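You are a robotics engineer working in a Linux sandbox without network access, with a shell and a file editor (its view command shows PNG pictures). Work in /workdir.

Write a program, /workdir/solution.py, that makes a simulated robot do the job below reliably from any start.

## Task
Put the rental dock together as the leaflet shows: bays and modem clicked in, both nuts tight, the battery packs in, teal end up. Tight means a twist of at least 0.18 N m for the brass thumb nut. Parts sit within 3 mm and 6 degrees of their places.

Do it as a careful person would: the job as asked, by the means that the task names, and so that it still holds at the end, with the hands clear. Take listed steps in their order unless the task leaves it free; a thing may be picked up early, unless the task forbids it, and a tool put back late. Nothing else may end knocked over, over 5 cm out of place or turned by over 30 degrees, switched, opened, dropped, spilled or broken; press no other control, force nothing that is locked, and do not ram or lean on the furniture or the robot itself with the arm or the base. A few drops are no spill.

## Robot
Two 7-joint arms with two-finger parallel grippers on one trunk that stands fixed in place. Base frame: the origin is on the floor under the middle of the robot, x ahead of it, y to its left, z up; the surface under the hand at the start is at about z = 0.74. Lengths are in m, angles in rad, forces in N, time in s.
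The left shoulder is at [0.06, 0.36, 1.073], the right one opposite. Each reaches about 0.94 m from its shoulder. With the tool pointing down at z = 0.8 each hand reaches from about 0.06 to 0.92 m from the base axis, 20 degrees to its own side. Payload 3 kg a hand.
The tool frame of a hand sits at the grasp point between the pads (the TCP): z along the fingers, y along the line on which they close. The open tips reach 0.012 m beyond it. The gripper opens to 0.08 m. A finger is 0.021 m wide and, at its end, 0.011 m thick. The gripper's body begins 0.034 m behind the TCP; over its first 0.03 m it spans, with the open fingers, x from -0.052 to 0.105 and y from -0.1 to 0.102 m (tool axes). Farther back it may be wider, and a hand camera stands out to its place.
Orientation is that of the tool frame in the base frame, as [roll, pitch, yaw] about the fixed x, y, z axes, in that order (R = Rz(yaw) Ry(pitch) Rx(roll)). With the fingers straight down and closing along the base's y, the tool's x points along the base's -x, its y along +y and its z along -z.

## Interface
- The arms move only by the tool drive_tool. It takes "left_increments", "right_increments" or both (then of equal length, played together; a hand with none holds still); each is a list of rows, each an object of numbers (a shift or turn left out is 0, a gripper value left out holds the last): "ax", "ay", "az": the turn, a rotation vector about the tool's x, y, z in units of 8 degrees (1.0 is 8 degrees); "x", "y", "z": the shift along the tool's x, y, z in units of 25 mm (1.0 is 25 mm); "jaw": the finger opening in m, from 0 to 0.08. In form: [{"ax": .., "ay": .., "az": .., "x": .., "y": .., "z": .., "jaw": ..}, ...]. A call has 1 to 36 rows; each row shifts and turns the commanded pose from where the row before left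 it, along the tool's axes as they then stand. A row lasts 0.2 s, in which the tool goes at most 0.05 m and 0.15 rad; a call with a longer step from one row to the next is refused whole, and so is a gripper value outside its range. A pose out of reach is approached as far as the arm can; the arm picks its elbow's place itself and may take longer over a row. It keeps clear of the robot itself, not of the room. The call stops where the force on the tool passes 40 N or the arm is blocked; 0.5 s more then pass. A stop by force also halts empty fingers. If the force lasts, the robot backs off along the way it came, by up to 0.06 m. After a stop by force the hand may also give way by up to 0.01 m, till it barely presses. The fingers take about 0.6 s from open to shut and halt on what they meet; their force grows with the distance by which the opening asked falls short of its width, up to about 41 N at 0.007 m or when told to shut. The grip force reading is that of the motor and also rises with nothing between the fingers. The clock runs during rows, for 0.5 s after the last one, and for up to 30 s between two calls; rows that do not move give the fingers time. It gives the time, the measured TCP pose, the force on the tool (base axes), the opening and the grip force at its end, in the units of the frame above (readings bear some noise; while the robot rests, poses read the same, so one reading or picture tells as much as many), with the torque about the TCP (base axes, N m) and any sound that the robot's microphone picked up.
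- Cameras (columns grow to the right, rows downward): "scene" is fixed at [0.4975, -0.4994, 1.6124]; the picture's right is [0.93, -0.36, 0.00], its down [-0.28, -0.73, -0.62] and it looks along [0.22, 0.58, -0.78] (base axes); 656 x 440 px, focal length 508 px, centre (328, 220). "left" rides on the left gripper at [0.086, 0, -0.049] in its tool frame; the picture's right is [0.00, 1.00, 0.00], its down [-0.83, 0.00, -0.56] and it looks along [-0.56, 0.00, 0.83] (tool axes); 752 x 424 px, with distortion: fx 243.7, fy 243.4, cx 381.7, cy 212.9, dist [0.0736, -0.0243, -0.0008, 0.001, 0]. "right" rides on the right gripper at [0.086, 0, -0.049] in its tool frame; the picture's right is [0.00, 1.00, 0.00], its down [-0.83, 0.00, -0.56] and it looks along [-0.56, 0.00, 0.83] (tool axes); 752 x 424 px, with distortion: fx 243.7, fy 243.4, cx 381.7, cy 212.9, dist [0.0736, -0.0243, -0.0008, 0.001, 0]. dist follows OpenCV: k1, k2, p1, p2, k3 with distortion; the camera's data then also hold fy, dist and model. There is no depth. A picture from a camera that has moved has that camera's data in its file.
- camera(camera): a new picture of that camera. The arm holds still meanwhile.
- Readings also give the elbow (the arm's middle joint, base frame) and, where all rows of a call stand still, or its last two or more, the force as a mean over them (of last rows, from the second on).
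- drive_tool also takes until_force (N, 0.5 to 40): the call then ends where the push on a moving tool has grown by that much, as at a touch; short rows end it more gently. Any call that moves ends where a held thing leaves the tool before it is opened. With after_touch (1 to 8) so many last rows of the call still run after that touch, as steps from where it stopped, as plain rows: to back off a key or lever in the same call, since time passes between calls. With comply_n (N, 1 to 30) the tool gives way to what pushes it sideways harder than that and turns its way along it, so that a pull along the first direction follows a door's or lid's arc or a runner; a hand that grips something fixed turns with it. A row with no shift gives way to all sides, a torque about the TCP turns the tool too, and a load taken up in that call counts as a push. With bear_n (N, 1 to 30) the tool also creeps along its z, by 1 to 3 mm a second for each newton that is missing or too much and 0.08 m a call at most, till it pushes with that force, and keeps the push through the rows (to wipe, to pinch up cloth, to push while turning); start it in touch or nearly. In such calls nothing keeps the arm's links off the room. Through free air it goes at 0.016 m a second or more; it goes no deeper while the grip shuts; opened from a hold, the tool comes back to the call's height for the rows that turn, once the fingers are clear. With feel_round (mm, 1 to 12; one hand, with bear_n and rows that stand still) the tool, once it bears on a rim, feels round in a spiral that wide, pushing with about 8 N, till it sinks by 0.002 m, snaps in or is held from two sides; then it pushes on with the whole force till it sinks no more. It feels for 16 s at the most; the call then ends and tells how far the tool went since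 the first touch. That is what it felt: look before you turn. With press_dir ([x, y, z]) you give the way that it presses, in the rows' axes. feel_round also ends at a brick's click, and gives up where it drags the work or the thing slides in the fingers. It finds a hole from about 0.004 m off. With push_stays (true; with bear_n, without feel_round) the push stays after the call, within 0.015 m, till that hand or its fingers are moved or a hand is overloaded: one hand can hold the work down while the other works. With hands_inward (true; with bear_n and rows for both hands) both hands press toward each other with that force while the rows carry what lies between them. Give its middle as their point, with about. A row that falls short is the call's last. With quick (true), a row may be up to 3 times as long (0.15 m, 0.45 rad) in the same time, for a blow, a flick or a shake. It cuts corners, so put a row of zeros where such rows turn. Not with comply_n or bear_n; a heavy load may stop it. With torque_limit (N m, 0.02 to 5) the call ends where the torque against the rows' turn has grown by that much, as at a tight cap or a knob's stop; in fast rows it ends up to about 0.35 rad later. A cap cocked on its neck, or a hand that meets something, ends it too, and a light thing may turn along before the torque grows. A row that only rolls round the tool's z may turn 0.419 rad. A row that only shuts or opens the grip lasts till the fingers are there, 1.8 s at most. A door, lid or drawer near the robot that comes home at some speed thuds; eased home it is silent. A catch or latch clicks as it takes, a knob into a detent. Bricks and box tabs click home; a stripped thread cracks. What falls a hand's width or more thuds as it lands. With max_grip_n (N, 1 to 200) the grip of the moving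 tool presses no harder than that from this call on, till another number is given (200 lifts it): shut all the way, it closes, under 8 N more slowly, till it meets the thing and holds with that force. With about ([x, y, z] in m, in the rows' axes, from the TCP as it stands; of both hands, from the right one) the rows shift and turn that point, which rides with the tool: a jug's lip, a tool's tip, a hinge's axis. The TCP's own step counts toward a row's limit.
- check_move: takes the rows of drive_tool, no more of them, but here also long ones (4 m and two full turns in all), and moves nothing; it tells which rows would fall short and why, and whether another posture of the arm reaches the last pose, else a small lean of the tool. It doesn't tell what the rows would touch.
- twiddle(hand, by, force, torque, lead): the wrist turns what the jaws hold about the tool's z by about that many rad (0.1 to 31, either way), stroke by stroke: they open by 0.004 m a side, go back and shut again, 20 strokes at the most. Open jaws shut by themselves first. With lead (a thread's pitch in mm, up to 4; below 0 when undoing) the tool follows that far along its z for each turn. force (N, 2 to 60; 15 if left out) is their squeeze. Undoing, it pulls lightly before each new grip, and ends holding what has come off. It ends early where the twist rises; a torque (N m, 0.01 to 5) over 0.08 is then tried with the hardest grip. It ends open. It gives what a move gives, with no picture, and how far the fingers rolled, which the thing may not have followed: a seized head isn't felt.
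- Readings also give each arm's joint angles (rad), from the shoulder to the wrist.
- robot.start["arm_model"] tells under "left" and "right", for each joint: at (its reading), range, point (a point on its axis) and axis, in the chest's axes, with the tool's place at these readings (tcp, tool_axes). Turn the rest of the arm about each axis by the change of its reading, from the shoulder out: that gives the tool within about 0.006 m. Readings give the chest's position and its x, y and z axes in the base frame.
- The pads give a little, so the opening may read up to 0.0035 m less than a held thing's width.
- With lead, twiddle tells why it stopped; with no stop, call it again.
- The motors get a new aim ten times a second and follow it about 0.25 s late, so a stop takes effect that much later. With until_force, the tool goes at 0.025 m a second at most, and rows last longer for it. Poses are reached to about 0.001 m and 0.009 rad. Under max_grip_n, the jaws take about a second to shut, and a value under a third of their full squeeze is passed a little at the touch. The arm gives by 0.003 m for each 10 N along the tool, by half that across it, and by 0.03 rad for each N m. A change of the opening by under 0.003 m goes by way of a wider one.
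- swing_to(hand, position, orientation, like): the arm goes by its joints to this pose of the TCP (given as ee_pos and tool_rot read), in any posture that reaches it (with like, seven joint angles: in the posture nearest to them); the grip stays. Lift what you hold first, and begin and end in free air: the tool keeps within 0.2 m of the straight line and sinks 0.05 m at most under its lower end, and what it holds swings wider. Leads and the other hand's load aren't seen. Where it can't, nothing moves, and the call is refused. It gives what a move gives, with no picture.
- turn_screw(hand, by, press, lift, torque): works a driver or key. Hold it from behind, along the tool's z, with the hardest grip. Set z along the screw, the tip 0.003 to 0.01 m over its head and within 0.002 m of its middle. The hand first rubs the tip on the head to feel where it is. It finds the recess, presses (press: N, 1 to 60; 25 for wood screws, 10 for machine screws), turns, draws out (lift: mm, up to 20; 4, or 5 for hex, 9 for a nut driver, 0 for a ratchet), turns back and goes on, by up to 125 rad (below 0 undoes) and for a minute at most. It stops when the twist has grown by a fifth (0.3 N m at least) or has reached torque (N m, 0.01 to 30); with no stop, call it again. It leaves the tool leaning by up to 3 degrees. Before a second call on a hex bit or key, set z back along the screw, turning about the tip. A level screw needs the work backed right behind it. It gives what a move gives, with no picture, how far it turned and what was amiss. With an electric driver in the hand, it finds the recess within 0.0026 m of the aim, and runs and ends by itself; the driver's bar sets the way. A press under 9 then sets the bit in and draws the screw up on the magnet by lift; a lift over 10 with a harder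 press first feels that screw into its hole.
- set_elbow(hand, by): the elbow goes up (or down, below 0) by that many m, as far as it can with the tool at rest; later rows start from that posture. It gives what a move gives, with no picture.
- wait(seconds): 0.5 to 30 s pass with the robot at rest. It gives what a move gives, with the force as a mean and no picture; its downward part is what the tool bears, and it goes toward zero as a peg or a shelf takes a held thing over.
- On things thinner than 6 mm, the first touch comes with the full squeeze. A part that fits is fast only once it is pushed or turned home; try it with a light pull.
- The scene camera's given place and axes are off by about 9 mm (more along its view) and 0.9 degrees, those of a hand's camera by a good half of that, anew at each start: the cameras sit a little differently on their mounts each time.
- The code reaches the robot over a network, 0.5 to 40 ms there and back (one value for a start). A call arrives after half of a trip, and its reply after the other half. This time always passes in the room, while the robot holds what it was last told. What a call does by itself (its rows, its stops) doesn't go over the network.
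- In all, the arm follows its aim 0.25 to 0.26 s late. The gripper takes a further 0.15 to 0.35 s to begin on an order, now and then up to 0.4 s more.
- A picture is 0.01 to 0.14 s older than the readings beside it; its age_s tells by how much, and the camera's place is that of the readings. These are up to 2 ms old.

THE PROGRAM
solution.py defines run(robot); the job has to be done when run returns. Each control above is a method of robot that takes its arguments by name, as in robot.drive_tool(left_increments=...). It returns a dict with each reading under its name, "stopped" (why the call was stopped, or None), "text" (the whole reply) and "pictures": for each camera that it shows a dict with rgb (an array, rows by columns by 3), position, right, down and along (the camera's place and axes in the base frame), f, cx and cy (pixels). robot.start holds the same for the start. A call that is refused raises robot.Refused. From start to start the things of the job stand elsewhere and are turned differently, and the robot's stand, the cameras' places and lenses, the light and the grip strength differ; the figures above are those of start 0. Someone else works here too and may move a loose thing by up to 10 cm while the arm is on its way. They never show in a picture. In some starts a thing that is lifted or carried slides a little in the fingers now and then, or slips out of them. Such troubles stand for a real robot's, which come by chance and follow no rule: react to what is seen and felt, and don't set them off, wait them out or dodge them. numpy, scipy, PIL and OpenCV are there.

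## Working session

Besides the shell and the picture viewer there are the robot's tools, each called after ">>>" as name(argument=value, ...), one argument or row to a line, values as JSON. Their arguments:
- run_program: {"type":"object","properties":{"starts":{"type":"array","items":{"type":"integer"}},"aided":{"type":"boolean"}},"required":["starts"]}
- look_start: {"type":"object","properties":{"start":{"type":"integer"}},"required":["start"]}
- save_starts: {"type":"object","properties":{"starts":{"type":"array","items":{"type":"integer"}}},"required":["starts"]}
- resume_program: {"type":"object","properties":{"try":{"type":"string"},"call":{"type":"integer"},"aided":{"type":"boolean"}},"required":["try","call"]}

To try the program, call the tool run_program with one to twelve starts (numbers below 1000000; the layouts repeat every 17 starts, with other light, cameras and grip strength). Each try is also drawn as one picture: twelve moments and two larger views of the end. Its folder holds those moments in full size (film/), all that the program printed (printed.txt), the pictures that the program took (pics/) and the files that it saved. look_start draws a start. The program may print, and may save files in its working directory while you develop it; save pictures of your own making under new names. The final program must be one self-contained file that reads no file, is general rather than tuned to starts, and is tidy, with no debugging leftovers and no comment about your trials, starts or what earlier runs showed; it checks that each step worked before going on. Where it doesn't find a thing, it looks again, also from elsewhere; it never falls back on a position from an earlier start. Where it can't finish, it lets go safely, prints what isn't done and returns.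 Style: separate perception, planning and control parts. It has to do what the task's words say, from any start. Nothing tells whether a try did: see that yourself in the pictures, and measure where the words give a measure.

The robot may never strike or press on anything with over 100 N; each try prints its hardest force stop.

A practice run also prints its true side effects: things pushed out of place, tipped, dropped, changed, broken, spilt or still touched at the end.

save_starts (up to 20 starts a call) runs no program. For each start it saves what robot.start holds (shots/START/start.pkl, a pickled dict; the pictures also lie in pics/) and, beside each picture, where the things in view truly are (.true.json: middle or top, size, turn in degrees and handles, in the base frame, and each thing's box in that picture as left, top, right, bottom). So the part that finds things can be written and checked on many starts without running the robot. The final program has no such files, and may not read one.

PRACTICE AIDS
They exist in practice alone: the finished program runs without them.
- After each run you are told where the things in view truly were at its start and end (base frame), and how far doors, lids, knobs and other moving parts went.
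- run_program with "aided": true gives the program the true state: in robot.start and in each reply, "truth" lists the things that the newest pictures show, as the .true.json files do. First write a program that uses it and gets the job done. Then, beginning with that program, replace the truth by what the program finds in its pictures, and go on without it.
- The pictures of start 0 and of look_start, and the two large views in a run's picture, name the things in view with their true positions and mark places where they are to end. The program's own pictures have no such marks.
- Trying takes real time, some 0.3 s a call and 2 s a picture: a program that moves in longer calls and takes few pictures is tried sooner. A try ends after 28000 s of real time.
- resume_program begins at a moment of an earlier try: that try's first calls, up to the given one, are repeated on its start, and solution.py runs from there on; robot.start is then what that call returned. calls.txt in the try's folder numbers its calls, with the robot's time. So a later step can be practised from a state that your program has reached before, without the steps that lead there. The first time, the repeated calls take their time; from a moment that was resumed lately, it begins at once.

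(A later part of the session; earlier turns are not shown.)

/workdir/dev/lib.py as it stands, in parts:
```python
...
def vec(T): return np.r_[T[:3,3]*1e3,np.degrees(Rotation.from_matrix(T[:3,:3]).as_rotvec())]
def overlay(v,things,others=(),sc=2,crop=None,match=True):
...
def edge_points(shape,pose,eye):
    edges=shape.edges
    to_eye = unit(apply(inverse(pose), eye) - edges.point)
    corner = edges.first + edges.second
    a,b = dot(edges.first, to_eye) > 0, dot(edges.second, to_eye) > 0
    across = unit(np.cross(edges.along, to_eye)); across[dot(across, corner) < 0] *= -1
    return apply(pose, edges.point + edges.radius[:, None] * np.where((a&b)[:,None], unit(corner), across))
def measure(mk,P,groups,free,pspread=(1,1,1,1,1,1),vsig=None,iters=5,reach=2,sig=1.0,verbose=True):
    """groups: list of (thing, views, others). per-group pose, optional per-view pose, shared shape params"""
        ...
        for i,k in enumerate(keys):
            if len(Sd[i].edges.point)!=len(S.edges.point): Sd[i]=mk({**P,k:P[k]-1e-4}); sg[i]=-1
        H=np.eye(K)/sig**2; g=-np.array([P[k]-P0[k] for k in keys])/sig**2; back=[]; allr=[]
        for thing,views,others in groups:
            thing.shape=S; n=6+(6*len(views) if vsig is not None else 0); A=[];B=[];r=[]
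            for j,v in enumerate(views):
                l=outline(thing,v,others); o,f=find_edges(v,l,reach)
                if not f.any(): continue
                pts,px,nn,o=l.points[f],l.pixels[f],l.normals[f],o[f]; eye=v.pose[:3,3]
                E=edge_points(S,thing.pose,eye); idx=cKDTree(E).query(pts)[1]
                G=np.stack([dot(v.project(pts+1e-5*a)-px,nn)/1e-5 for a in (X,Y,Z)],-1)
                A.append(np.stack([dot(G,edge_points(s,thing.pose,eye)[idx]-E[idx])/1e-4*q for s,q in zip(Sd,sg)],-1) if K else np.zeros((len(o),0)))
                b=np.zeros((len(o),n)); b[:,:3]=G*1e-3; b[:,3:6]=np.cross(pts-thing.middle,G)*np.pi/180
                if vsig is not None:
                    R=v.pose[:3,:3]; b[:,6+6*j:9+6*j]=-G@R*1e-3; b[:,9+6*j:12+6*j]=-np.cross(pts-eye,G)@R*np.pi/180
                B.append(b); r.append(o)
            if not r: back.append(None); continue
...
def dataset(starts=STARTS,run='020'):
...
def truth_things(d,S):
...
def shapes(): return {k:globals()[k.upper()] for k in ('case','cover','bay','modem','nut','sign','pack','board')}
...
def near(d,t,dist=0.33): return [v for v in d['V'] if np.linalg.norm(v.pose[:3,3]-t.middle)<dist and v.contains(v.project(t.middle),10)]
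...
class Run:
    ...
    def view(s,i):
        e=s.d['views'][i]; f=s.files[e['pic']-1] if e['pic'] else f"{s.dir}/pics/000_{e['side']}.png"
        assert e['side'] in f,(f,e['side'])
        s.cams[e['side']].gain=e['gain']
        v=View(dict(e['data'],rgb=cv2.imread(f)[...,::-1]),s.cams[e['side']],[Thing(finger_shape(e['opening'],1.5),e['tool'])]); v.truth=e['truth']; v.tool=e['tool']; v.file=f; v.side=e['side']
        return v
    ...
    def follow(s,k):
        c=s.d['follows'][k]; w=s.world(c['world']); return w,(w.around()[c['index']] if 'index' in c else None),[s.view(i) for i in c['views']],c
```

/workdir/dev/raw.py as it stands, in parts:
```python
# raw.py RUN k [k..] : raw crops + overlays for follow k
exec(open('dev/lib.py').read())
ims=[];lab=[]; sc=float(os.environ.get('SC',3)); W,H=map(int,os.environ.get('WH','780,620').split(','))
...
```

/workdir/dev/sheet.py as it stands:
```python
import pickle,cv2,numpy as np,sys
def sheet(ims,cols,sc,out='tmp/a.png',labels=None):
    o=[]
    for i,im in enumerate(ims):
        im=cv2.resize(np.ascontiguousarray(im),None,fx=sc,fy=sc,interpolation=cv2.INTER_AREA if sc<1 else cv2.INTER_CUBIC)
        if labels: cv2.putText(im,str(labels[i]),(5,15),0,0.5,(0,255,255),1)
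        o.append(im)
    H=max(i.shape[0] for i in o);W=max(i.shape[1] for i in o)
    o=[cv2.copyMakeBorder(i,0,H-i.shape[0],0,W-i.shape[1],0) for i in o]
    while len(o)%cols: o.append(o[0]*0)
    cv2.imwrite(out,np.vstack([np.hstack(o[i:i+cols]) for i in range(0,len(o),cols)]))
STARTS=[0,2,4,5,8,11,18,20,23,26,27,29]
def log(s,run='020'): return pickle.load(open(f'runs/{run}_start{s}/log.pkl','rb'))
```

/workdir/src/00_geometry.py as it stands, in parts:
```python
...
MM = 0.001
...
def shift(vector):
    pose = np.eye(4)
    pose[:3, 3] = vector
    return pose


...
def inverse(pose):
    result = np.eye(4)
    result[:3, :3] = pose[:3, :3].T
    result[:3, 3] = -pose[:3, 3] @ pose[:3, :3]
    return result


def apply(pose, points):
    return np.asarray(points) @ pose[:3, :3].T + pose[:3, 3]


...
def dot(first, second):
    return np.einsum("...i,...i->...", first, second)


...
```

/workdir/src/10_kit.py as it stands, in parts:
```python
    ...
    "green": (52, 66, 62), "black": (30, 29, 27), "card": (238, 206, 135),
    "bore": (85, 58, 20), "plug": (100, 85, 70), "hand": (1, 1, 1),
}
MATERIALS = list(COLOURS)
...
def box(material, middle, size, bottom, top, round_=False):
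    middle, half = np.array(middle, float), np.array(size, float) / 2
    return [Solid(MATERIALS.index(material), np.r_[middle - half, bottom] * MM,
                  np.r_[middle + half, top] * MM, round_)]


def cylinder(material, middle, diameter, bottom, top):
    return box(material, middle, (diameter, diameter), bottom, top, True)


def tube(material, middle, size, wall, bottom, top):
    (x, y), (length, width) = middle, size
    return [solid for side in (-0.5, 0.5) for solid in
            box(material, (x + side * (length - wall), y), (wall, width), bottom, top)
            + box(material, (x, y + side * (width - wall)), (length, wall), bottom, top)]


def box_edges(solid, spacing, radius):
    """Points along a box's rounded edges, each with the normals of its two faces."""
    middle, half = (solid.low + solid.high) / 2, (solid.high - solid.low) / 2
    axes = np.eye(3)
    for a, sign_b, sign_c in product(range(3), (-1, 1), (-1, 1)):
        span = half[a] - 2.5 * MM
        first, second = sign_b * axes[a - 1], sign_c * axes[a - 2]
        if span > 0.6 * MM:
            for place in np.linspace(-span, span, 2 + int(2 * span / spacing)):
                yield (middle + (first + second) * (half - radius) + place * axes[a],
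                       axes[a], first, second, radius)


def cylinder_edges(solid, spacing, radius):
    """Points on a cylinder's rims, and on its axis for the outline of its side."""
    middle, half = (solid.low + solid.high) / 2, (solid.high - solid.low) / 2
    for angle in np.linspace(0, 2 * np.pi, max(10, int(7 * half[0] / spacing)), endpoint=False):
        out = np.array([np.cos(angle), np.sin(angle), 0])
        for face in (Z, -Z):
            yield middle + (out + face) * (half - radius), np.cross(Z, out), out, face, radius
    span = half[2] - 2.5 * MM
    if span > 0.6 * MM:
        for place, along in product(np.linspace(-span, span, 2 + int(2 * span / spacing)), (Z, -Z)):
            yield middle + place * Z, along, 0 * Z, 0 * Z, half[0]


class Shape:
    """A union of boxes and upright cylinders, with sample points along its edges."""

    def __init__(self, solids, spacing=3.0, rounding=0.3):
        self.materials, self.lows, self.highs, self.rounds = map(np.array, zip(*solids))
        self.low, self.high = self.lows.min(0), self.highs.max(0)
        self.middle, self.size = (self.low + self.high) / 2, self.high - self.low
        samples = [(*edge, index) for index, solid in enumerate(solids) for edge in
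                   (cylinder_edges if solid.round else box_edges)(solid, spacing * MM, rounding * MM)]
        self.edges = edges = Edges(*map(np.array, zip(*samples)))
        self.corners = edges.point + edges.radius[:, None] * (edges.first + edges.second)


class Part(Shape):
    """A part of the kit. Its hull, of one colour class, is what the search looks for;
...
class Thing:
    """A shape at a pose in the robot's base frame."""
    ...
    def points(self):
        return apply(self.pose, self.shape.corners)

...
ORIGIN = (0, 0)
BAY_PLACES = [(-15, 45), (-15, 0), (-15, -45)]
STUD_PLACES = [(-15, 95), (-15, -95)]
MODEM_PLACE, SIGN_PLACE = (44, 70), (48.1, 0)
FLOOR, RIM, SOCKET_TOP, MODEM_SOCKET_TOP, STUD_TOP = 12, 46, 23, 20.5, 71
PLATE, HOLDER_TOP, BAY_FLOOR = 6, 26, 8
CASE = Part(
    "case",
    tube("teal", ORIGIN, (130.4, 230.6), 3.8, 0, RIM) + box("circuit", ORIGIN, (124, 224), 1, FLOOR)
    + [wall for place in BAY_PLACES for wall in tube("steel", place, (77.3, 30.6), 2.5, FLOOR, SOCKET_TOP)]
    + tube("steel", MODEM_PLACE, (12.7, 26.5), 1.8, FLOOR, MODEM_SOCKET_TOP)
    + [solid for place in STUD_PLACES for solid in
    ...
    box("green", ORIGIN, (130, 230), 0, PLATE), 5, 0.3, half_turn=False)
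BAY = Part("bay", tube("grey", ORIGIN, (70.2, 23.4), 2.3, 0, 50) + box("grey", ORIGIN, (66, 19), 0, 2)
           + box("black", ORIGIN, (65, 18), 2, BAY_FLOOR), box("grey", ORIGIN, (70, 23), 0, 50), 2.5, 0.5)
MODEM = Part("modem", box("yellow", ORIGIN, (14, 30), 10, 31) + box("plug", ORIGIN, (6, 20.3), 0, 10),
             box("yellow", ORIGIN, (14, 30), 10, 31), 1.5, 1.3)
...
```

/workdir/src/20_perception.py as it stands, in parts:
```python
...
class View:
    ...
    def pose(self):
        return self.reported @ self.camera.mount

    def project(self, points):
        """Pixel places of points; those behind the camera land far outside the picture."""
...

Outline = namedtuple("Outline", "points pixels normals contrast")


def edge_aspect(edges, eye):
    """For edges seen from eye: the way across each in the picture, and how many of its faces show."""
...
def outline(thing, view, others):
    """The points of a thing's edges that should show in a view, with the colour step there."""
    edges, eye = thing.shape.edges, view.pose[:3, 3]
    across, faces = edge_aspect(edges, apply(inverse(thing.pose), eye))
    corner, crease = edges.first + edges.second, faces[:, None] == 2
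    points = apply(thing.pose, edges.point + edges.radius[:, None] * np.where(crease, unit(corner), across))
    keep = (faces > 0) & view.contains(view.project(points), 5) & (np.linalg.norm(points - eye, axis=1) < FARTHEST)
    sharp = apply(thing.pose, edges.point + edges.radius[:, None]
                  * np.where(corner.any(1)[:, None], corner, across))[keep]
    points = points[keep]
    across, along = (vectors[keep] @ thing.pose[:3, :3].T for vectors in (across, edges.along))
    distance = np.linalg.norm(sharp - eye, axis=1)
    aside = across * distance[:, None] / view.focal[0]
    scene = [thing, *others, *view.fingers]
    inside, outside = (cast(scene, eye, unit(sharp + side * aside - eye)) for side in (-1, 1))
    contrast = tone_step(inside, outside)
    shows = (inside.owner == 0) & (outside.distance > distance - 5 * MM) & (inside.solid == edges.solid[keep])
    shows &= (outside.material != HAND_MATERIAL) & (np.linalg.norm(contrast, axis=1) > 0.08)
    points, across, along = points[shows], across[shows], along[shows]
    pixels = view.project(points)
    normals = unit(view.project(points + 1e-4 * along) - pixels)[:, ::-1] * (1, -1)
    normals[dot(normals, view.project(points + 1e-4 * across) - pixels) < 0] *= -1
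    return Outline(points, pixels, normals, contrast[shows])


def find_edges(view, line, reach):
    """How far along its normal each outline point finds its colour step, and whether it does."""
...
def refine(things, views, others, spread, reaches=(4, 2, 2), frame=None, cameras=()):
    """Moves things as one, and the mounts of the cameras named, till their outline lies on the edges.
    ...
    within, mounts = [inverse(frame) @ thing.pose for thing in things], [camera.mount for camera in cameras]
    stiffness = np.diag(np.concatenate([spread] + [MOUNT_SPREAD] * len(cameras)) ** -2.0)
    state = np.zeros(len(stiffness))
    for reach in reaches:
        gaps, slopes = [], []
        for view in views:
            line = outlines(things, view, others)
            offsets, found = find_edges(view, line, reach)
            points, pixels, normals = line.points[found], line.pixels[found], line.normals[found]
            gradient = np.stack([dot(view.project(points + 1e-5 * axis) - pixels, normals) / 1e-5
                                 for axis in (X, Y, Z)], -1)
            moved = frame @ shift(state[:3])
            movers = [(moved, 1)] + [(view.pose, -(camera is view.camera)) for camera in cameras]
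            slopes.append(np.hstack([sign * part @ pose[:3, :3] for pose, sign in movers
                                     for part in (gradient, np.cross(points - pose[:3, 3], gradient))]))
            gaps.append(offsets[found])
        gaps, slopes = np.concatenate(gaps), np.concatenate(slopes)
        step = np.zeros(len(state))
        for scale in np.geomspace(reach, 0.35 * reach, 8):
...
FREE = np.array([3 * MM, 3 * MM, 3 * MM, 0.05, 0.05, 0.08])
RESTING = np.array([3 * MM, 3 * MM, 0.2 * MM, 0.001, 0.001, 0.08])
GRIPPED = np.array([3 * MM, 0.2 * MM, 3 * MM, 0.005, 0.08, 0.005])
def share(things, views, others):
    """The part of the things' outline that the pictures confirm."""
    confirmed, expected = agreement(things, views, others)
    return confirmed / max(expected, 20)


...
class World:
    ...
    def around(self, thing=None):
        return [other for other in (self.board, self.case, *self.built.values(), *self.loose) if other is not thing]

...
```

View /workdir/tmp/a.png

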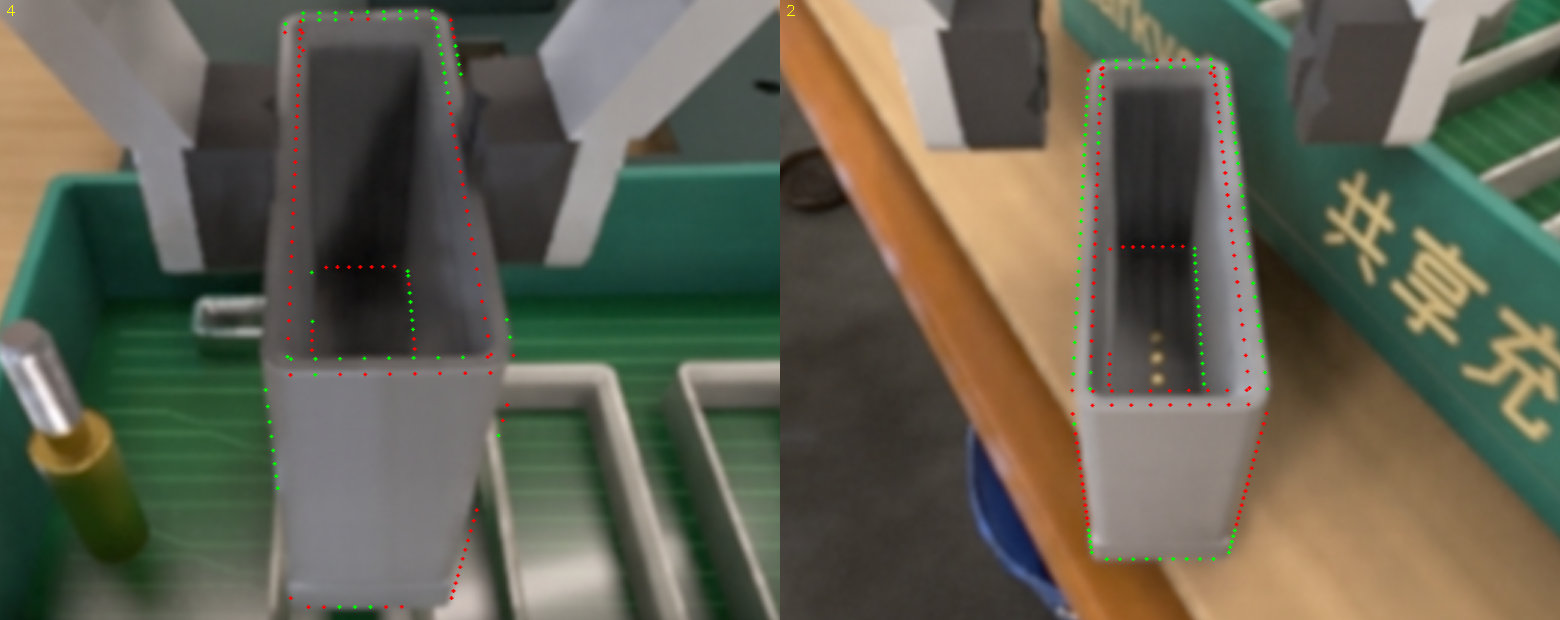

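```bash
cd /workdir && export OMP_NUM_THREADS=1 && python - <<'EOF'
import re
p='src/20_perception.py'; s=open(p).read()
s=s.replace('''    normals[dot(normals, view.project(points + 1e-4 * across) - pixels) < 0] *= -1
    return Outline(points, pixels, normals, contrast[shows])''','''    normals[dot(normals, view.project(points + 1e-4 * across) - pixels) < 0] *= -1
    normals *= np.hypot(1, SLACK * view.focal[0] / distance[shows, None])
    return Outline(points, pixels, normals, contrast[shows])''')
s=s.replace('''Outline = namedtuple("Outline", "points pixels normals contrast")
''','''# An outline's normals are one pixel long, and longer close up, where the drawings' slack shows.
Outline = namedtuple("Outline", "points pixels normals contrast")
SLACK = 0.4 * MM
''')
s=s.replace('''            points, pixels, normals = line.points[found], line.pixels[found], line.normals[found]
            gradient''','''            points, pixels, normals = line.points[found], line.pixels[found], line.normals[found]
            normals /= dot(normals, normals)[:, None]
            gradient''')
s=s.replace("RESTING = np.array([3 * MM, 3 * MM, 0.2 * MM, 0.001, 0.001, 0.08])","RESTING = np.array([3 * MM, 3 * MM, 1e-6, 1e-6, 1e-6, 0.08])")
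open(p,'w').write(s)
p='src/10_kit.py'; s=open(p).read()
s=s.replace('''def box_edges(solid, spacing, radius):
    """Points along a box's rounded edges, each with the normals of its two faces."""''','''def box_edges(solid, spacing, radii):
    """Points along a box's rounded edges, each with the normals of its two faces."""''')
s=s.replace('''        span = half[a] - 2.5 * MM
        first, second''','''        span, radius = half[a] - 2.5 * MM, radii[a]
        first, second''')
s=s.replace('''def cylinder_edges(solid, spacing, radius):''','''def cylinder_edges(solid, spacing, radii):''')
s=s.replace('''            yield middle + (out + face) * (half - radius), np.cross(Z, out), out, face, radius''','''            yield middle + (out + face) * (half - radii[0]), np.cross(Z, out), out, face, radii[0]''')
s=s.replace('''(solid, spacing * MM, rounding * MM)]''','''(solid, spacing * MM, np.ones(3) * rounding * MM)]''')
s=s.replace('''    """A union of boxes and upright cylinders, with sample points along its edges."""''','''    """A union of boxes and upright cylinders, with sample points along its edges.

    rounding is the radius of the edges, or three of them for those along x, y and z."""''')
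s=s.replace('''"bore": (85, 58, 20),''','''"shade": (62, 60, 58), "bore": (85, 58, 20),''')
open(p,'w').write(s)
p='dev/lib.py'; s=open(p).read()
s=s.replace("pts,px,nn,o=l.points[f],l.pixels[f],l.normals[f],o[f]; eye=v.pose[:3,3]","pts,px,nn,o=l.points[f],l.pixels[f],l.normals[f],o[f]; eye=v.pose[:3,3]; nn=nn/dot(nn,nn)[:,None]")
s+='''
def fitted(R,k):
    w,t,V,c=R.follow(k); g=[t,*w.built.values()] if t is w.case else [t]; ch=c['after']@inverse(t.pose)
    for x in g: x.pose=ch@x.pose
    return w,t,V,c
def edge_stats(groups,reach=3,minn=30):
    st={}
    for t,V,O in groups:
        e=t.shape.edges
        for v in V:
            l=outline(t,v,O)
            if not len(l.points): continue
            o,f=find_edges(v,l,reach); eye=v.pose[:3,3]; idx=cKDTree(edge_points(t.shape,t.pose,eye)).query(l.points)[1]
            _,faces=edge_aspect(e,apply(inverse(t.pose),eye)); mm=o*np.linalg.norm(l.normals,axis=1)*np.linalg.norm(l.points-eye,axis=1)/v.focal[0]*1e3
            for i,oo,ff,m in zip(idx,o,f,mm):
                c=t.shape.corners[i]*1e3; s=e.solid[i]; a=abs(e.along[i]).argmax(); d=e.first[i]+e.second[i]
                if t.shape.rounds[s]: key=(MATERIALS[t.shape.materials[s]],'r%.1f'%((t.shape.highs-t.shape.lows)[s,0]*500),'side' if a==2 else 'z%.1f'%c[2],int(faces[i]))
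                else: key=(MATERIALS[t.shape.materials[s]],'xyz'[a],' '.join('%s%.1f%s'%('xyz'[b],abs(c[b]),'+' if d[b]*c[b]>0 else '-') for b in range(3) if b!=a),int(faces[i]))
                st.setdefault(key,[]).append((ff,ff and abs(oo)<1.2,m))
    for k in sorted(st):
        a=np.array(st[k],float)
        if len(a)>=minn: print(*k,'n',len(a),'found %.2f ok %.2f'%(a[:,0].mean(),a[:,1].mean()),'off',np.percentile(a[a[:,0]>0,2],[25,50,75]) if a[:,0].any() else '')
'''
open(p,'w').write(s)
EOF
cat > dev/m1.py <<'EOF'
exec(open('dev/lib.py').read())
R=Run('022_start9')
def mk(P):
    L,W,t,l,w,h=[P[k] for k in 'L W t l w h'.split()]
    return Part("bay", tube("grey", ORIGIN, (L, W), t, 0, P['H']) + tube("grey", ORIGIN, (L-1, W-1), 2.9, 0, h)
       + tube("shade", ORIGIN, (l+2, w+2), 1, 1, h-0.05) + box("grey", ORIGIN, (68, 21), 0, 2) + box("shade", ORIGIN, (66, 19), 2, BAY_FLOOR), box("grey", ORIGIN, (70, 23), 0, 50), 2.5, (P['r'],P['r'],P['R']))
def mk(P):
    L,W,t,l,w,h=[P[k] for k in 'L W t l w h'.split()]
    return Part("bay", tube("grey", ORIGIN, (L, W), t, 0, P['H']) + tube("grey", ORIGIN, (l+6, w+6), 2.95, 0, h)
       + tube("shade", ORIGIN, (l+2, w+2), 1, 1, h-0.05) + box("grey", ORIGIN, (68, 21), 0, 2) + box("shade", ORIGIN, (66, 19), 2, BAY_FLOOR), box("grey", ORIGIN, (70, 23), 0, 50), 2.5, (P['r'],P['r'],P['R']))
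P=dict(L=70.2,W=23.4,t=1.8,l=63,w=16,h=43,H=50,r=0.5,R=2.2)
G=[]
for k,c in enumerate(R.d['follows']):
    if 'index' in c and c['ok'] and k in (1,2,3,4,6,12,13,14,15,17,37,40,41,42,44,47,48,11):
        w,t,V,c=fitted(R,k); G.append((t,V,w.around(t)))
D=dataset([0,4,8,18]); S=shapes()
for d in D.values():
    case=Thing(CASE,d['true'].copy()); refine([case],d['V'],[],np.array([.002,.002,.002,1e-4,1e-4,.01]),(2,2))
    d['off']=(case.pose-d['true'])[:3,3]*[1,1,0]; d['th']=truth_things(d,S); d['all']=sum(d['th'].values(),[])
    for t in d['th']['bay']: G.append((t,near(d,t,0.3),[o for o in d['all'] if o is not t]))
P=measure(mk,P,G,['L','W','t','l','w','h','r','R'],iters=5,reach=3,pspread=(1,1,.3,.5,.5,1))
edge_stats(G[:18])
ims=[overlay(G[i][1][-1],[G[i][0]],G[i][2],3,(520,620)) for i in (3,1,2)]
sheet(ims,3,1)
EOF
time python dev/m1.py
```

```text
0 8342 median 0.579 <1px 0.687
1 8403 median 0.396 <1px 0.784
2 8373 median 0.345 <1px 0.795
3 8269 median 0.334 <1px 0.808
4 8456 median 0.333 <1px 0.805
{'L': 69.98, 'W': 23.2, 't': 1.43, 'l': 63.82, 'w': 15.92, 'h': 46.23, 'r': -0.34, 'R': 2.3}
grey x y10.2- z50.0+ 2 n 494 found 0.65 ok 0.45 off [-0.37 -0.16  0.23]
grey x y11.6+ z50.0+ 1 n 831 found 0.96 ok 0.93 off [-0.12  0.    0.16]
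grey x y8.0- z46.2+ 2 n 1084 found 0.89 ok 0.64 off [-0.24  0.17  0.64]
grey y x32.0- z46.2+ 2 n 48 found 1.00 ok 1.00 off [-0.62 -0.54 -0.43]
grey y x33.6- z50.0+ 1 n 161 found 0.99 ok 0.99 off [-0.01  0.06  0.17]
grey y x33.6- z50.0+ 2 n 198 found 0.84 ok 0.75 off [-0.36 -0.14  0.1 ]
grey y x35.0+ z0.0+ 1 n 187 found 0.93 ok 0.92 off [-0.06  0.    0.09]
grey y x35.0+ z50.0+ 1 n 197 found 0.97 ok 0.93 off [-0.15  0.09  0.2 ]
grey y x35.0+ z50.0+ 2 n 198 found 0.65 ok 0.65 off [-0.01  0.14  0.22]
grey z x34.9+ y8.0- 1 n 113 found 0.97 ok 0.91 off [-0.52 -0.31 -0.21]
grey z x35.0+ y10.2- 1 n 72 found 0.75 ok 0.49 off [-0.4  -0.1   1.69]
grey z x35.0+ y11.6+ 1 n 778 found 0.93 ok 0.90 off [-0.1  -0.    0.11]
shade y x31.9- z46.2+ 2 n 98 found 0.98 ok 0.06 off [1.16 1.44 1.7 ]
shade y x32.9+ z46.2+ 1 n 84 found 1.00 ok 0.46 off [0.6  0.85 1.07]
shade z x32.9+ y8.0- 1 n 53 found 0.30 ok 0.26 off [-0.69 -0.38 -0.21]
real	0m21.313s
user	0m18.516s
sys	0m2.703s
```

View /workdir/tmp/a.png

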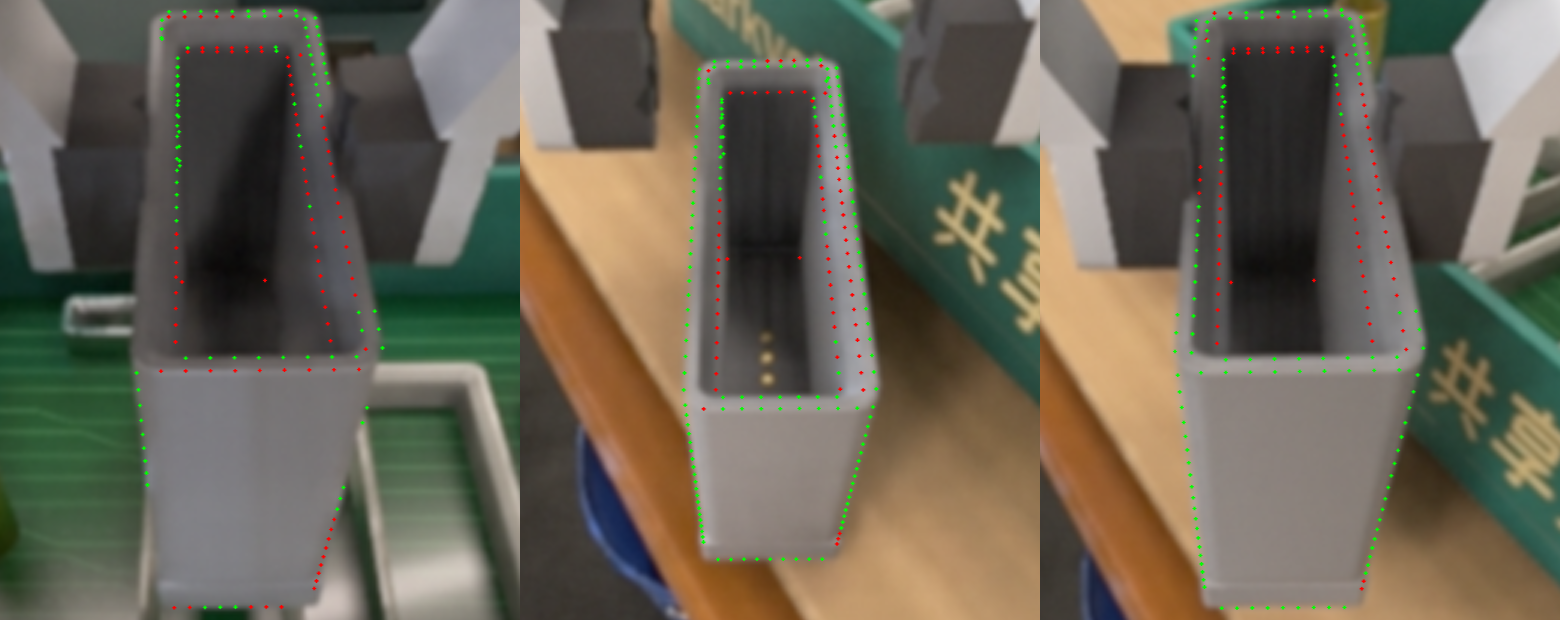

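```bash
cd /workdir && export OMP_NUM_THREADS=1 && python - <<'EOF'
s=open('dev/m1.py').read()
i=s.index('def mk'); j=s.index('P=dict')
s=s[:i]+'''def mk(P):
    L,W,t,l,w,h=[P[k] for k in 'L W t l w h'.split()]
    return Part("bay", tube("grey", ORIGIN, (L, W), t, 0, P['H']) + box("grey", ORIGIN, (68.5, 21.5), 0, h-0.05)
       + box("shade", ORIGIN, (l, w), 8, h), box("grey", ORIGIN, (70, 23), 0, 50), 2.5, (P['r'],P['r'],P['R']))
'''+s[j:].replace('h=43','h=47').replace('t=1.8','t=1.4').replace('r=0.5','r=0.1').replace("'h','r','R'","'h','R'")
s=s.replace("edge_stats(G[:18])","edge_stats(G[:18]); edge_stats(G[18:])")
open('dev/m1.py','w').write(s)
EOF
time python dev/m1.py
```

```text
0 8096 median 0.557 <1px 0.729
1 8118 median 0.351 <1px 0.852
2 8085 median 0.298 <1px 0.865
3 8050 median 0.283 <1px 0.87
4 8055 median 0.277 <1px 0.871
{'L': 70.21, 'W': 23.33, 't': 1.67, 'l': 64.04, 'w': 16.34, 'h': 47.33, 'R': 2.76}
grey x y10.0- z50.0+ 2 n 409 found 0.62 ok 0.45 off [-0.29 -0.09  0.23]
grey x y11.7+ z50.0+ 1 n 862 found 0.97 ok 0.94 off [-0.16 -0.01  0.1 ]
grey y x33.4- z50.0+ 1 n 161 found 1.00 ok 0.99 off [-0.03  0.05  0.18]
grey y x33.4- z50.0+ 2 n 198 found 0.84 ok 0.73 off [-0.36 -0.13  0.03]
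grey y x34.2+ z47.3+ 1 n 176 found 0.15 ok 0.00 off [2.62 2.65 2.68]
grey y x35.1+ z0.0+ 1 n 186 found 0.94 ok 0.92 off [-0.05  0.01  0.11]
grey y x35.1+ z50.0+ 1 n 198 found 0.97 ok 0.95 off [-0.    0.13  0.22]
grey y x35.1+ z50.0+ 2 n 198 found 0.65 ok 0.65 off [-0.03  0.08  0.2 ]
grey z x35.1+ y10.0- 1 n 48 found 0.85 ok 0.58 off [-0.59 -0.29  1.51]
grey z x35.1+ y11.7+ 1 n 774 found 0.93 ok 0.90 off [-0.14 -0.01  0.13]
shade x y8.2+ z47.3+ 1 n 1100 found 0.98 ok 0.74 off [-0.62 -0.16  0.13]
shade y x32.0+ z47.3+ 1 n 132 found 1.00 ok 1.00 off [-0.13 -0.    0.1 ]
shade y x32.0+ z47.3+ 2 n 78 found 1.00 ok 1.00 off [-0.12  0.06  0.29]
grey x y10.0- z50.0+ 1 n 251 found 0.97 ok 0.97 off [-0.13  0.09  0.27]
grey x y10.0- z50.0+ 2 n 245 found 0.84 ok 0.45 off [-0.24  0.33  2.98]
grey x y10.8+ z47.3+ 1 n 101 found 0.12 ok 0.00 off [2.91 2.97 3.05]
grey x y10.8+ z47.3+ 2 n 75 found 1.00 ok 1.00 off [0.69 0.9  0.97]
grey x y11.7+ z0.0+ 1 n 492 found 0.99 ok 0.91 off [-0.41 -0.06  0.12]
grey x y11.7+ z50.0+ 1 n 491 found 1.00 ok 0.99 off [-0.1   0.02  0.26]
grey x y11.7+ z50.0+ 2 n 449 found 0.83 ok 0.82 off [-0.25 -0.    0.28]
grey y x33.4- z50.0+ 1 n 64 found 0.98 ok 0.98 off [-0.01  0.15  0.37]
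grey y x33.4- z50.0+ 2 n 95 found 0.75 ok 0.47 off [-0.76  0.11  1.89]
grey y x35.1+ z0.0+ 1 n 86 found 1.00 ok 1.00 off [-0.26  0.03  0.2 ]
grey y x35.1+ z50.0+ 1 n 210 found 1.00 ok 0.99 off [-0.46 -0.12  0.14]
grey y x35.1+ z50.0+ 2 n 99 found 0.80 ok 0.69 off [-0.03  0.09  0.64]
grey z x35.1+ y11.7+ 1 n 517 found 1.00 ok 0.94 off [-0.33 -0.05  0.18]
grey z x35.1+ y11.7+ 2 n 75 found 0.99 ok 0.83 off [0.89 1.08 1.2 ]
shade x y8.2+ z47.3+ 1 n 442 found 0.99 ok 0.82 off [0.03 0.21 0.57]
shade x y8.2+ z47.3+ 2 n 388 found 1.00 ok 0.96 off [0.22 0.4  0.57]
shade y x32.0+ z47.3+ 1 n 114 found 1.00 ok 0.92 off [-0.39 -0.11  0.14]
shade y x32.0+ z47.3+ 2 n 68 found 1.00 ok 0.90 off [0.   0.21 0.66]
real	0m14.289s
user	0m12.410s
sys	0m1.907s
```

```bash
cd /workdir && export OMP_NUM_THREADS=1 && python - <<'EOF'
p='src/10_kit.py'; s=open(p).read()
i=s.index('BAY = Part('); j=s.index('MODEM = Part(')
s=s[:i]+'''BAY = Part("bay", tube("grey", ORIGIN, (70.2, 23.3), 1.65, 0, 50) + box("grey", ORIGIN, (68, 21), 0, 2)
           + box("shade", ORIGIN, (64, 16.3), 47.2, 47.3), box("grey", ORIGIN, (70, 23), 0, 50), 2.5, (0.1, 0.1, 2.6))
'''+s[j:]
open(p,'w').write(s)
EOF
cat > dev/m2.py <<'EOF'
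exec(open('dev/lib.py').read())
R=Run('022_start9'); G=[]
for k in (5,7,9,10,16,18,51,55):
    w,t,V,c=R.follow(k); t.pose=shift([0.6504,-0.0386,0.748]); refine([t],V,w.around(t),RESTING,(4,2,2)); G.append((t,V,w.around(t))); print(k,vec(t.pose),share([t],V,w.around(t)))
edge_stats(G,minn=25)
sheet([overlay(G[i][1][-1],[G[i][0]],G[i][2],2,(1300,600)) for i in (0,3)],1,1)
EOF
time python dev/m2.py
```

```text
5 [650.4  -39.73 748.     0.     0.     0.14] 0.6180758017492711
7 [650.51 -39.79 748.     0.     0.     0.16] 0.6312056737588653
9 [650.52 -39.7  748.     0.     0.     0.18] 0.6287744227353463
10 [650.17 -39.4  748.     0.     0.     0.17] 0.6601123595505618
16 [649.92 -39.18 748.     0.    -0.     0.04] 0.5721649484536082
18 [650.09 -39.11 748.    -0.    -0.     0.06] 0.6041275797373359
51 [650.72 -40.35 748.     0.     0.     0.17] 0.6800554016620498
55 [650.8  -40.49 748.     0.     0.     0.22] 0.6744525547445256
brass r6.6 side 1 n 216 found 0.94 ok 0.89 off [0.05 0.37 0.64]
brass r6.6 z12.0 1 n 68 found 0.96 ok 0.81 off [0.   0.21 0.85]
brass r6.6 z45.4 1 n 50 found 0.96 ok 0.78 off [0.26 0.56 0.77]
brass r6.6 z45.4 2 n 78 found 1.00 ok 0.94 off [-0.26 -0.05  0.36]
circuit x y112.0+ z12.0+ 1 n 290 found 0.44 ok 0.08 off [-1.97 -1.48 -1.1 ]
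circuit y x62.0+ z12.0+ 1 n 125 found 0.35 ok 0.24 off [-1.31 -0.85 -0.44]
steel r3.8 side 1 n 153 found 0.71 ok 0.61 off [-0.18  0.22  0.4 ]
steel r3.8 z45.4 1 n 80 found 0.03 ok 0.03 off [-0.49 -0.44 -0.39]
steel r3.8 z70.0 1 n 70 found 0.99 ok 0.66 off [-0.74 -0.01  0.42]
steel r3.8 z70.0 2 n 69 found 0.74 ok 0.23 off [-1.28 -0.33  0.79]
steel x y12.8- z12.0- 1 n 77 found 0.81 ok 0.69 off [0.45 0.67 0.78]
steel x y12.8- z23.0+ 1 n 53 found 0.66 ok 0.66 off [-0.72 -0.6  -0.53]
steel x y12.8- z23.0+ 2 n 72 found 0.92 ok 0.06 off [-1.16  1.79  1.88]
steel x y15.3+ z12.0- 1 n 44 found 0.16 ok 0.11 off [-0.93 -0.41  0.03]
steel x y15.3+ z23.0+ 1 n 89 found 0.91 ok 0.91 off [0.05 0.13 0.21]
steel x y15.3+ z23.0+ 2 n 47 found 1.00 ok 1.00 off [-0.19 -0.14 -0.07]
steel x y29.7- z12.0- 1 n 161 found 0.70 ok 0.61 off [-0.5  -0.3  -0.11]
steel x y29.7- z23.0+ 2 n 166 found 0.92 ok 0.87 off [-0.45 -0.35 -0.13]
steel x y32.2+ z23.0+ 1 n 108 found 0.82 ok 0.52 off [-1.02 -0.89 -0.3 ]
steel x y57.8- z12.0- 1 n 120 found 0.82 ok 0.78 off [0.2  0.52 0.73]
steel x y57.8- z23.0+ 2 n 117 found 0.97 ok 0.05 off [1.07 1.38 1.61]
steel x y60.3+ z23.0+ 1 n 154 found 0.94 ok 0.92 off [0.4  0.55 0.65]
steel y x21.1- z12.0- 1 n 53 found 0.94 ok 0.83 off [0.1  0.2  0.38]
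steel y x21.1- z23.0+ 2 n 41 found 0.98 ok 0.02 off [-2.05  1.67  1.93]
steel y x23.6+ z12.0- 1 n 40 found 1.00 ok 1.00 off [-0.08 -0.01  0.01]
steel y x23.6+ z23.0+ 1 n 51 found 1.00 ok 1.00 off [0.48 0.66 0.74]
steel y x23.6+ z23.0+ 2 n 38 found 1.00 ok 1.00 off [-0.12  0.    0.03]
steel y x51.1- z23.0+ 1 n 38 found 0.95 ok 0.95 off [-0.61 -0.46 -0.37]
teal x y111.5- z46.0+ 2 n 320 found 1.00 ok 0.67 off [-1.32 -0.4   0.05]
teal x y115.3+ z46.0+ 1 n 336 found 1.00 ok 0.97 off [-0.65 -0.21 -0.04]
teal y x61.4- z46.0+ 1 n 341 found 0.89 ok 0.80 off [-0.35 -0.14  0.04]
teal y x61.4- z46.0+ 2 n 120 found 1.00 ok 0.93 off [-0.64 -0.46  0.33]
teal y x65.2+ z0.0- 1 n 376 found 0.93 ok 0.78 off [-0.73 -0.59 -0.46]
teal y x65.2+ z46.0+ 1 n 122 found 1.00 ok 0.98 off [-0.63 -0.46 -0.23]
teal y x65.2+ z46.0+ 2 n 347 found 0.23 ok 0.21 off [-0.51 -0.45 -0.35]
teal z x65.2+ y115.3+ 1 n 137 found 0.67 ok 0.34 off [-1.87 -0.93 -0.19]
real	0m2.893s
user	0m2.784s
sys	0m0.112s
```

View /workdir/tmp/a.png

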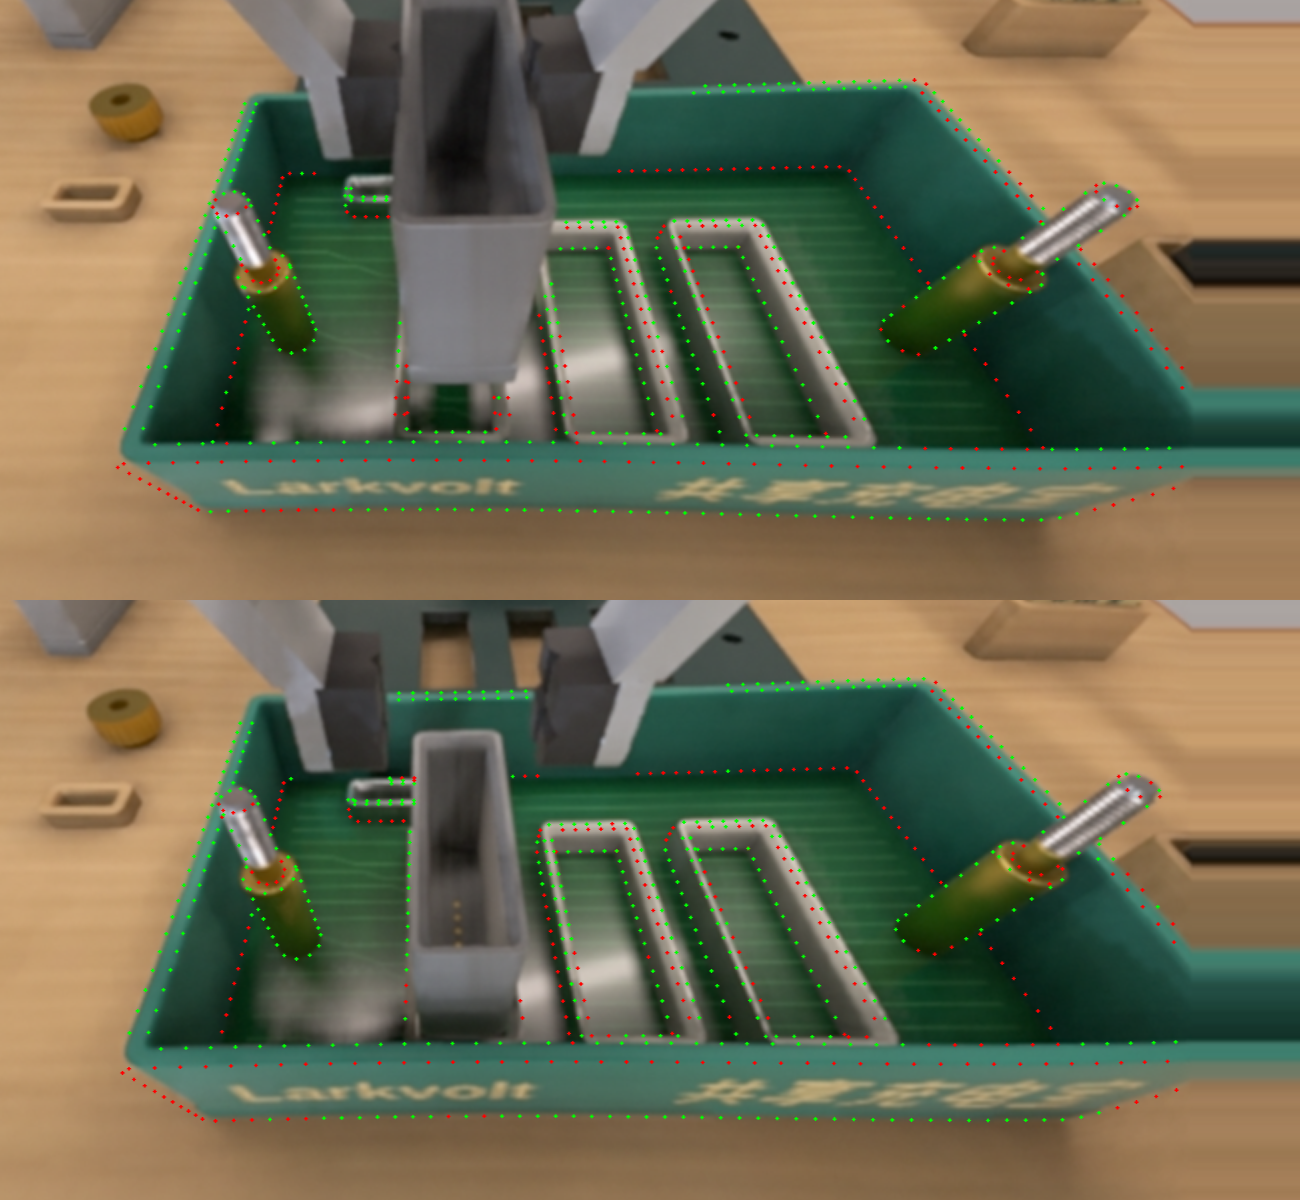

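```bash
cd /workdir && export OMP_NUM_THREADS=1 && cat > dev/m3.py <<'EOF'
exec(open('dev/lib.py').read())
R=Run('022_start9'); G=[]
def mk(P):
    return Part("case",
    tube("teal", ORIGIN, (P['L'], P['W']), P['t'], 0, RIM) + box("circuit", ORIGIN, (P['l'], P['w']), 11, FLOOR)
    + [wall for place in BAY_PLACES for wall in tube("steel", place, (P['sl'], P['sw']), P['st'], FLOOR, P['sh'])]
    + tube("steel", MODEM_PLACE, (12.7, 26.5), 1.8, FLOOR, MODEM_SOCKET_TOP)
    + [solid for place in STUD_PLACES for solid in
       cylinder("brass", place, P['bd'], FLOOR, P['bh']) + cylinder("steel", place, P['d'], P['bh'], P['h'])],
    box("teal", ORIGIN, (130, 230), 0, RIM), 5, (P['r'],P['r'],P['R']), half_turn=False)
P=dict(L=130.2,W=230.4,t=3.8,l=121,w=221,sl=77.3,sw=30.6,st=2.5,sh=23,bd=13.6,bh=45.6,d=7.6,h=70,r=0.2,R=2.5)
D=dataset([0,4,8,18,23])
for d in D.values():
    case=Thing(CASE,d['true'].copy()); G.append((case,near(d,case,0.3)[::2],[]))
V=[]
for k in (5,7,10,16,18): V+=R.follow(k)[2]
w,t,_,c=R.follow(10); 
for k in (5,7,10,16,18,51,55):
    w,t,V,c=R.follow(k); t.pose=shift([0.6504,-0.0396,0.748]); G.append((t,V,w.around(t)))
P=measure(mk,P,G,list(P),iters=5,reach=3,pspread=(1,1,.5,.1,.1,1),vsig=(.2,.2,.2,.03,.03,.03))
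edge_stats(G[:5],minn=250); print(); edge_stats(G[5:],minn=80)
EOF
time python dev/m3.py
```

```text
0 28043 median 0.617 <1px 0.692
1 27991 median 0.389 <1px 0.815
2 27784 median 0.328 <1px 0.84
3 27732 median 0.315 <1px 0.843
4 27748 median 0.31 <1px 0.844
{'L': 129.71, 'W': 229.88, 't': 3.54, 'l': 122.12, 'w': 221.64, 'sl': 77.13, 'sw': 30.51, 'st': 2.49, 'sh': 22.94, 'bd': 13.68, 'bh': 45.51, 'd': 7.33, 'h': 69.49, 'r': -0.25, 'R': 3.77}
brass r6.8 side 1 n 758 found 0.85 ok 0.75 off [-0.41 -0.02  0.28]
brass r6.8 z12.0 1 n 289 found 0.84 ok 0.80 off [-0.11  0.1   0.35]
brass r6.8 z45.5 2 n 284 found 0.93 ok 0.88 off [-0.4  -0.11  0.17]
circuit x y110.8+ z12.0+ 1 n 997 found 0.73 ok 0.63 off [-0.52 -0.06  0.45]
circuit y x61.1+ z12.0+ 1 n 1533 found 0.63 ok 0.47 off [-1.21 -0.    0.28]
steel r3.7 side 1 n 508 found 0.73 ok 0.57 off [-0.65  0.05  0.44]
steel r3.7 z45.5 1 n 289 found 0.62 ok 0.14 off [-1.7   0.49  3.01]
steel r3.7 z69.5 1 n 301 found 0.80 ok 0.74 off [-0.65 -0.39 -0.03]
steel r3.7 z69.5 2 n 289 found 0.86 ok 0.23 off [-1.85 -0.04  1.22]
steel x y12.8- z12.0- 1 n 550 found 0.80 ok 0.51 off [-1.57 -0.49 -0.05]
steel x y12.8- z22.9+ 1 n 348 found 0.95 ok 0.95 off [-0.45 -0.31 -0.02]
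steel x y12.8- z22.9+ 2 n 519 found 0.99 ok 0.77 off [-0.11  0.45  0.98]
steel x y15.3+ z12.0- 1 n 375 found 0.91 ok 0.73 off [-1.25 -0.74 -0.45]
steel x y15.3+ z22.9+ 1 n 559 found 0.92 ok 0.91 off [0.11 0.26 0.48]
steel x y15.3+ z22.9+ 2 n 365 found 1.00 ok 1.00 off [-0.19 -0.05  0.07]
steel x y29.7- z12.0- 1 n 607 found 0.83 ok 0.43 off [-2.09 -1.2  -0.58]
steel x y29.7- z22.9+ 1 n 329 found 0.95 ok 0.95 off [0.11 0.23 0.43]
steel x y29.7- z22.9+ 2 n 593 found 1.00 ok 1.00 off [-0.22 -0.06  0.08]
steel x y32.2+ z12.0- 1 n 288 found 0.75 ok 0.52 off [-1.   -0.03  0.47]
steel x y32.2+ z22.9+ 1 n 589 found 0.89 ok 0.89 off [-0.38 -0.25 -0.08]
steel x y32.2+ z22.9+ 2 n 278 found 0.99 ok 0.74 off [-0.78  0.03  1.15]
steel x y57.8- z12.0- 1 n 735 found 0.69 ok 0.52 off [-0.8  -0.4  -0.07]
steel x y57.8- z22.9+ 2 n 692 found 1.00 ok 0.79 off [0.67 0.95 1.24]
steel x y60.3+ z22.9+ 1 n 744 found 0.94 ok 0.94 off [0.16 0.35 0.53]
steel y x21.1- z12.0- 1 n 356 found 0.63 ok 0.63 off [-0.43 -0.24 -0.14]
steel y x21.1- z22.9+ 2 n 343 found 1.00 ok 0.78 off [0.46 0.76 1.21]
steel y x23.6+ z22.9+ 1 n 389 found 0.86 ok 0.85 off [0.16 0.45 0.72]
steel y x51.1- z12.0- 1 n 359 found 0.83 ok 0.81 off [-0.38 -0.2  -0.04]
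steel y x51.1- z22.9+ 2 n 395 found 0.98 ok 0.61 off [0.9  1.14 1.8 ]
steel y x53.6+ z22.9+ 1 n 441 found 1.00 ok 1.00 off [-0.03  0.16  0.41]
teal x y111.4- z46.0+ 2 n 1155 found 0.98 ok 0.90 off [-0.1   0.14  0.43]
teal x y114.9+ z46.0+ 1 n 1173 found 1.00 ok 0.99 off [-0.07  0.13  0.31]
teal y x61.3- z46.0+ 1 n 653 found 0.65 ok 0.57 off [-0.41 -0.18  0.09]
teal y x61.3- z46.0+ 2 n 1969 found 0.96 ok 0.93 off [-0.21 -0.04  0.11]
teal y x64.9+ z0.0+ 1 n 547 found 1.00 ok 0.95 off [-0.38 -0.17  0.04]
teal y x64.9+ z46.0+ 1 n 2159 found 0.99 ok 0.97 off [-0.12  0.04  0.22]
teal y x64.9+ z46.0+ 2 n 536 found 0.92 ok 0.89 off [-0.19 -0.07  0.05]
teal z x64.9+ y114.9+ 1 n 282 found 0.95 ok 0.82 off [0.16 0.46 0.86]

brass r6.8 side 1 n 187 found 0.95 ok 0.92 off [-0.15  0.1   0.27]
circuit x y110.8+ z12.0+ 1 n 256 found 0.47 ok 0.42 off [-0.3  -0.04  0.19]
circuit y x61.1+ z12.0+ 1 n 105 found 0.37 ok 0.25 off [-2.14 -0.39  0.  ]
steel r3.7 side 1 n 137 found 0.66 ok 0.58 off [-0.03  0.39  0.5 ]
steel x y29.7- z12.0- 1 n 146 found 0.69 ok 0.55 off [-0.74 -0.5  -0.39]
steel x y29.7- z22.9+ 2 n 151 found 0.93 ok 0.85 off [-0.57 -0.44 -0.17]
steel x y32.2+ z22.9+ 1 n 93 found 0.81 ok 0.71 off [-0.83 -0.76 -0.46]
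steel x y57.8- z12.0- 1 n 109 found 0.80 ok 0.76 off [-0.02  0.08  0.22]
steel x y57.8- z22.9+ 2 n 108 found 0.94 ok 0.04 off [1.09 1.39 2.17]
steel x y60.3+ z22.9+ 1 n 135 found 0.93 ok 0.84 off [0.45 0.56 0.83]
teal x y111.4- z46.0+ 2 n 283 found 0.99 ok 0.81 off [-0.77 -0.23  0.05]
teal x y114.9+ z46.0+ 1 n 291 found 1.00 ok 1.00 off [-0.    0.09  0.19]
teal y x61.3- z46.0+ 1 n 296 found 0.91 ok 0.84 off [-0.31 -0.18  0.01]
teal y x61.3- z46.0+ 2 n 104 found 1.00 ok 0.93 off [-0.21 -0.09  0.07]
teal y x64.9+ z0.0+ 1 n 322 found 0.97 ok 0.78 off [-0.49 -0.31 -0.19]
teal y x64.9+ z46.0+ 1 n 109 found 0.99 ok 0.99 off [-0.33 -0.21  0.02]
teal y x64.9+ z46.0+ 2 n 302 found 0.27 ok 0.24 off [-0.35 -0.29 -0.23]
teal z x64.9+ y114.9+ 1 n 127 found 0.99 ok 0.72 off [-0.11  0.29  0.89]
real	0m18.783s
user	0m16.772s
sys	0m1.956s
```

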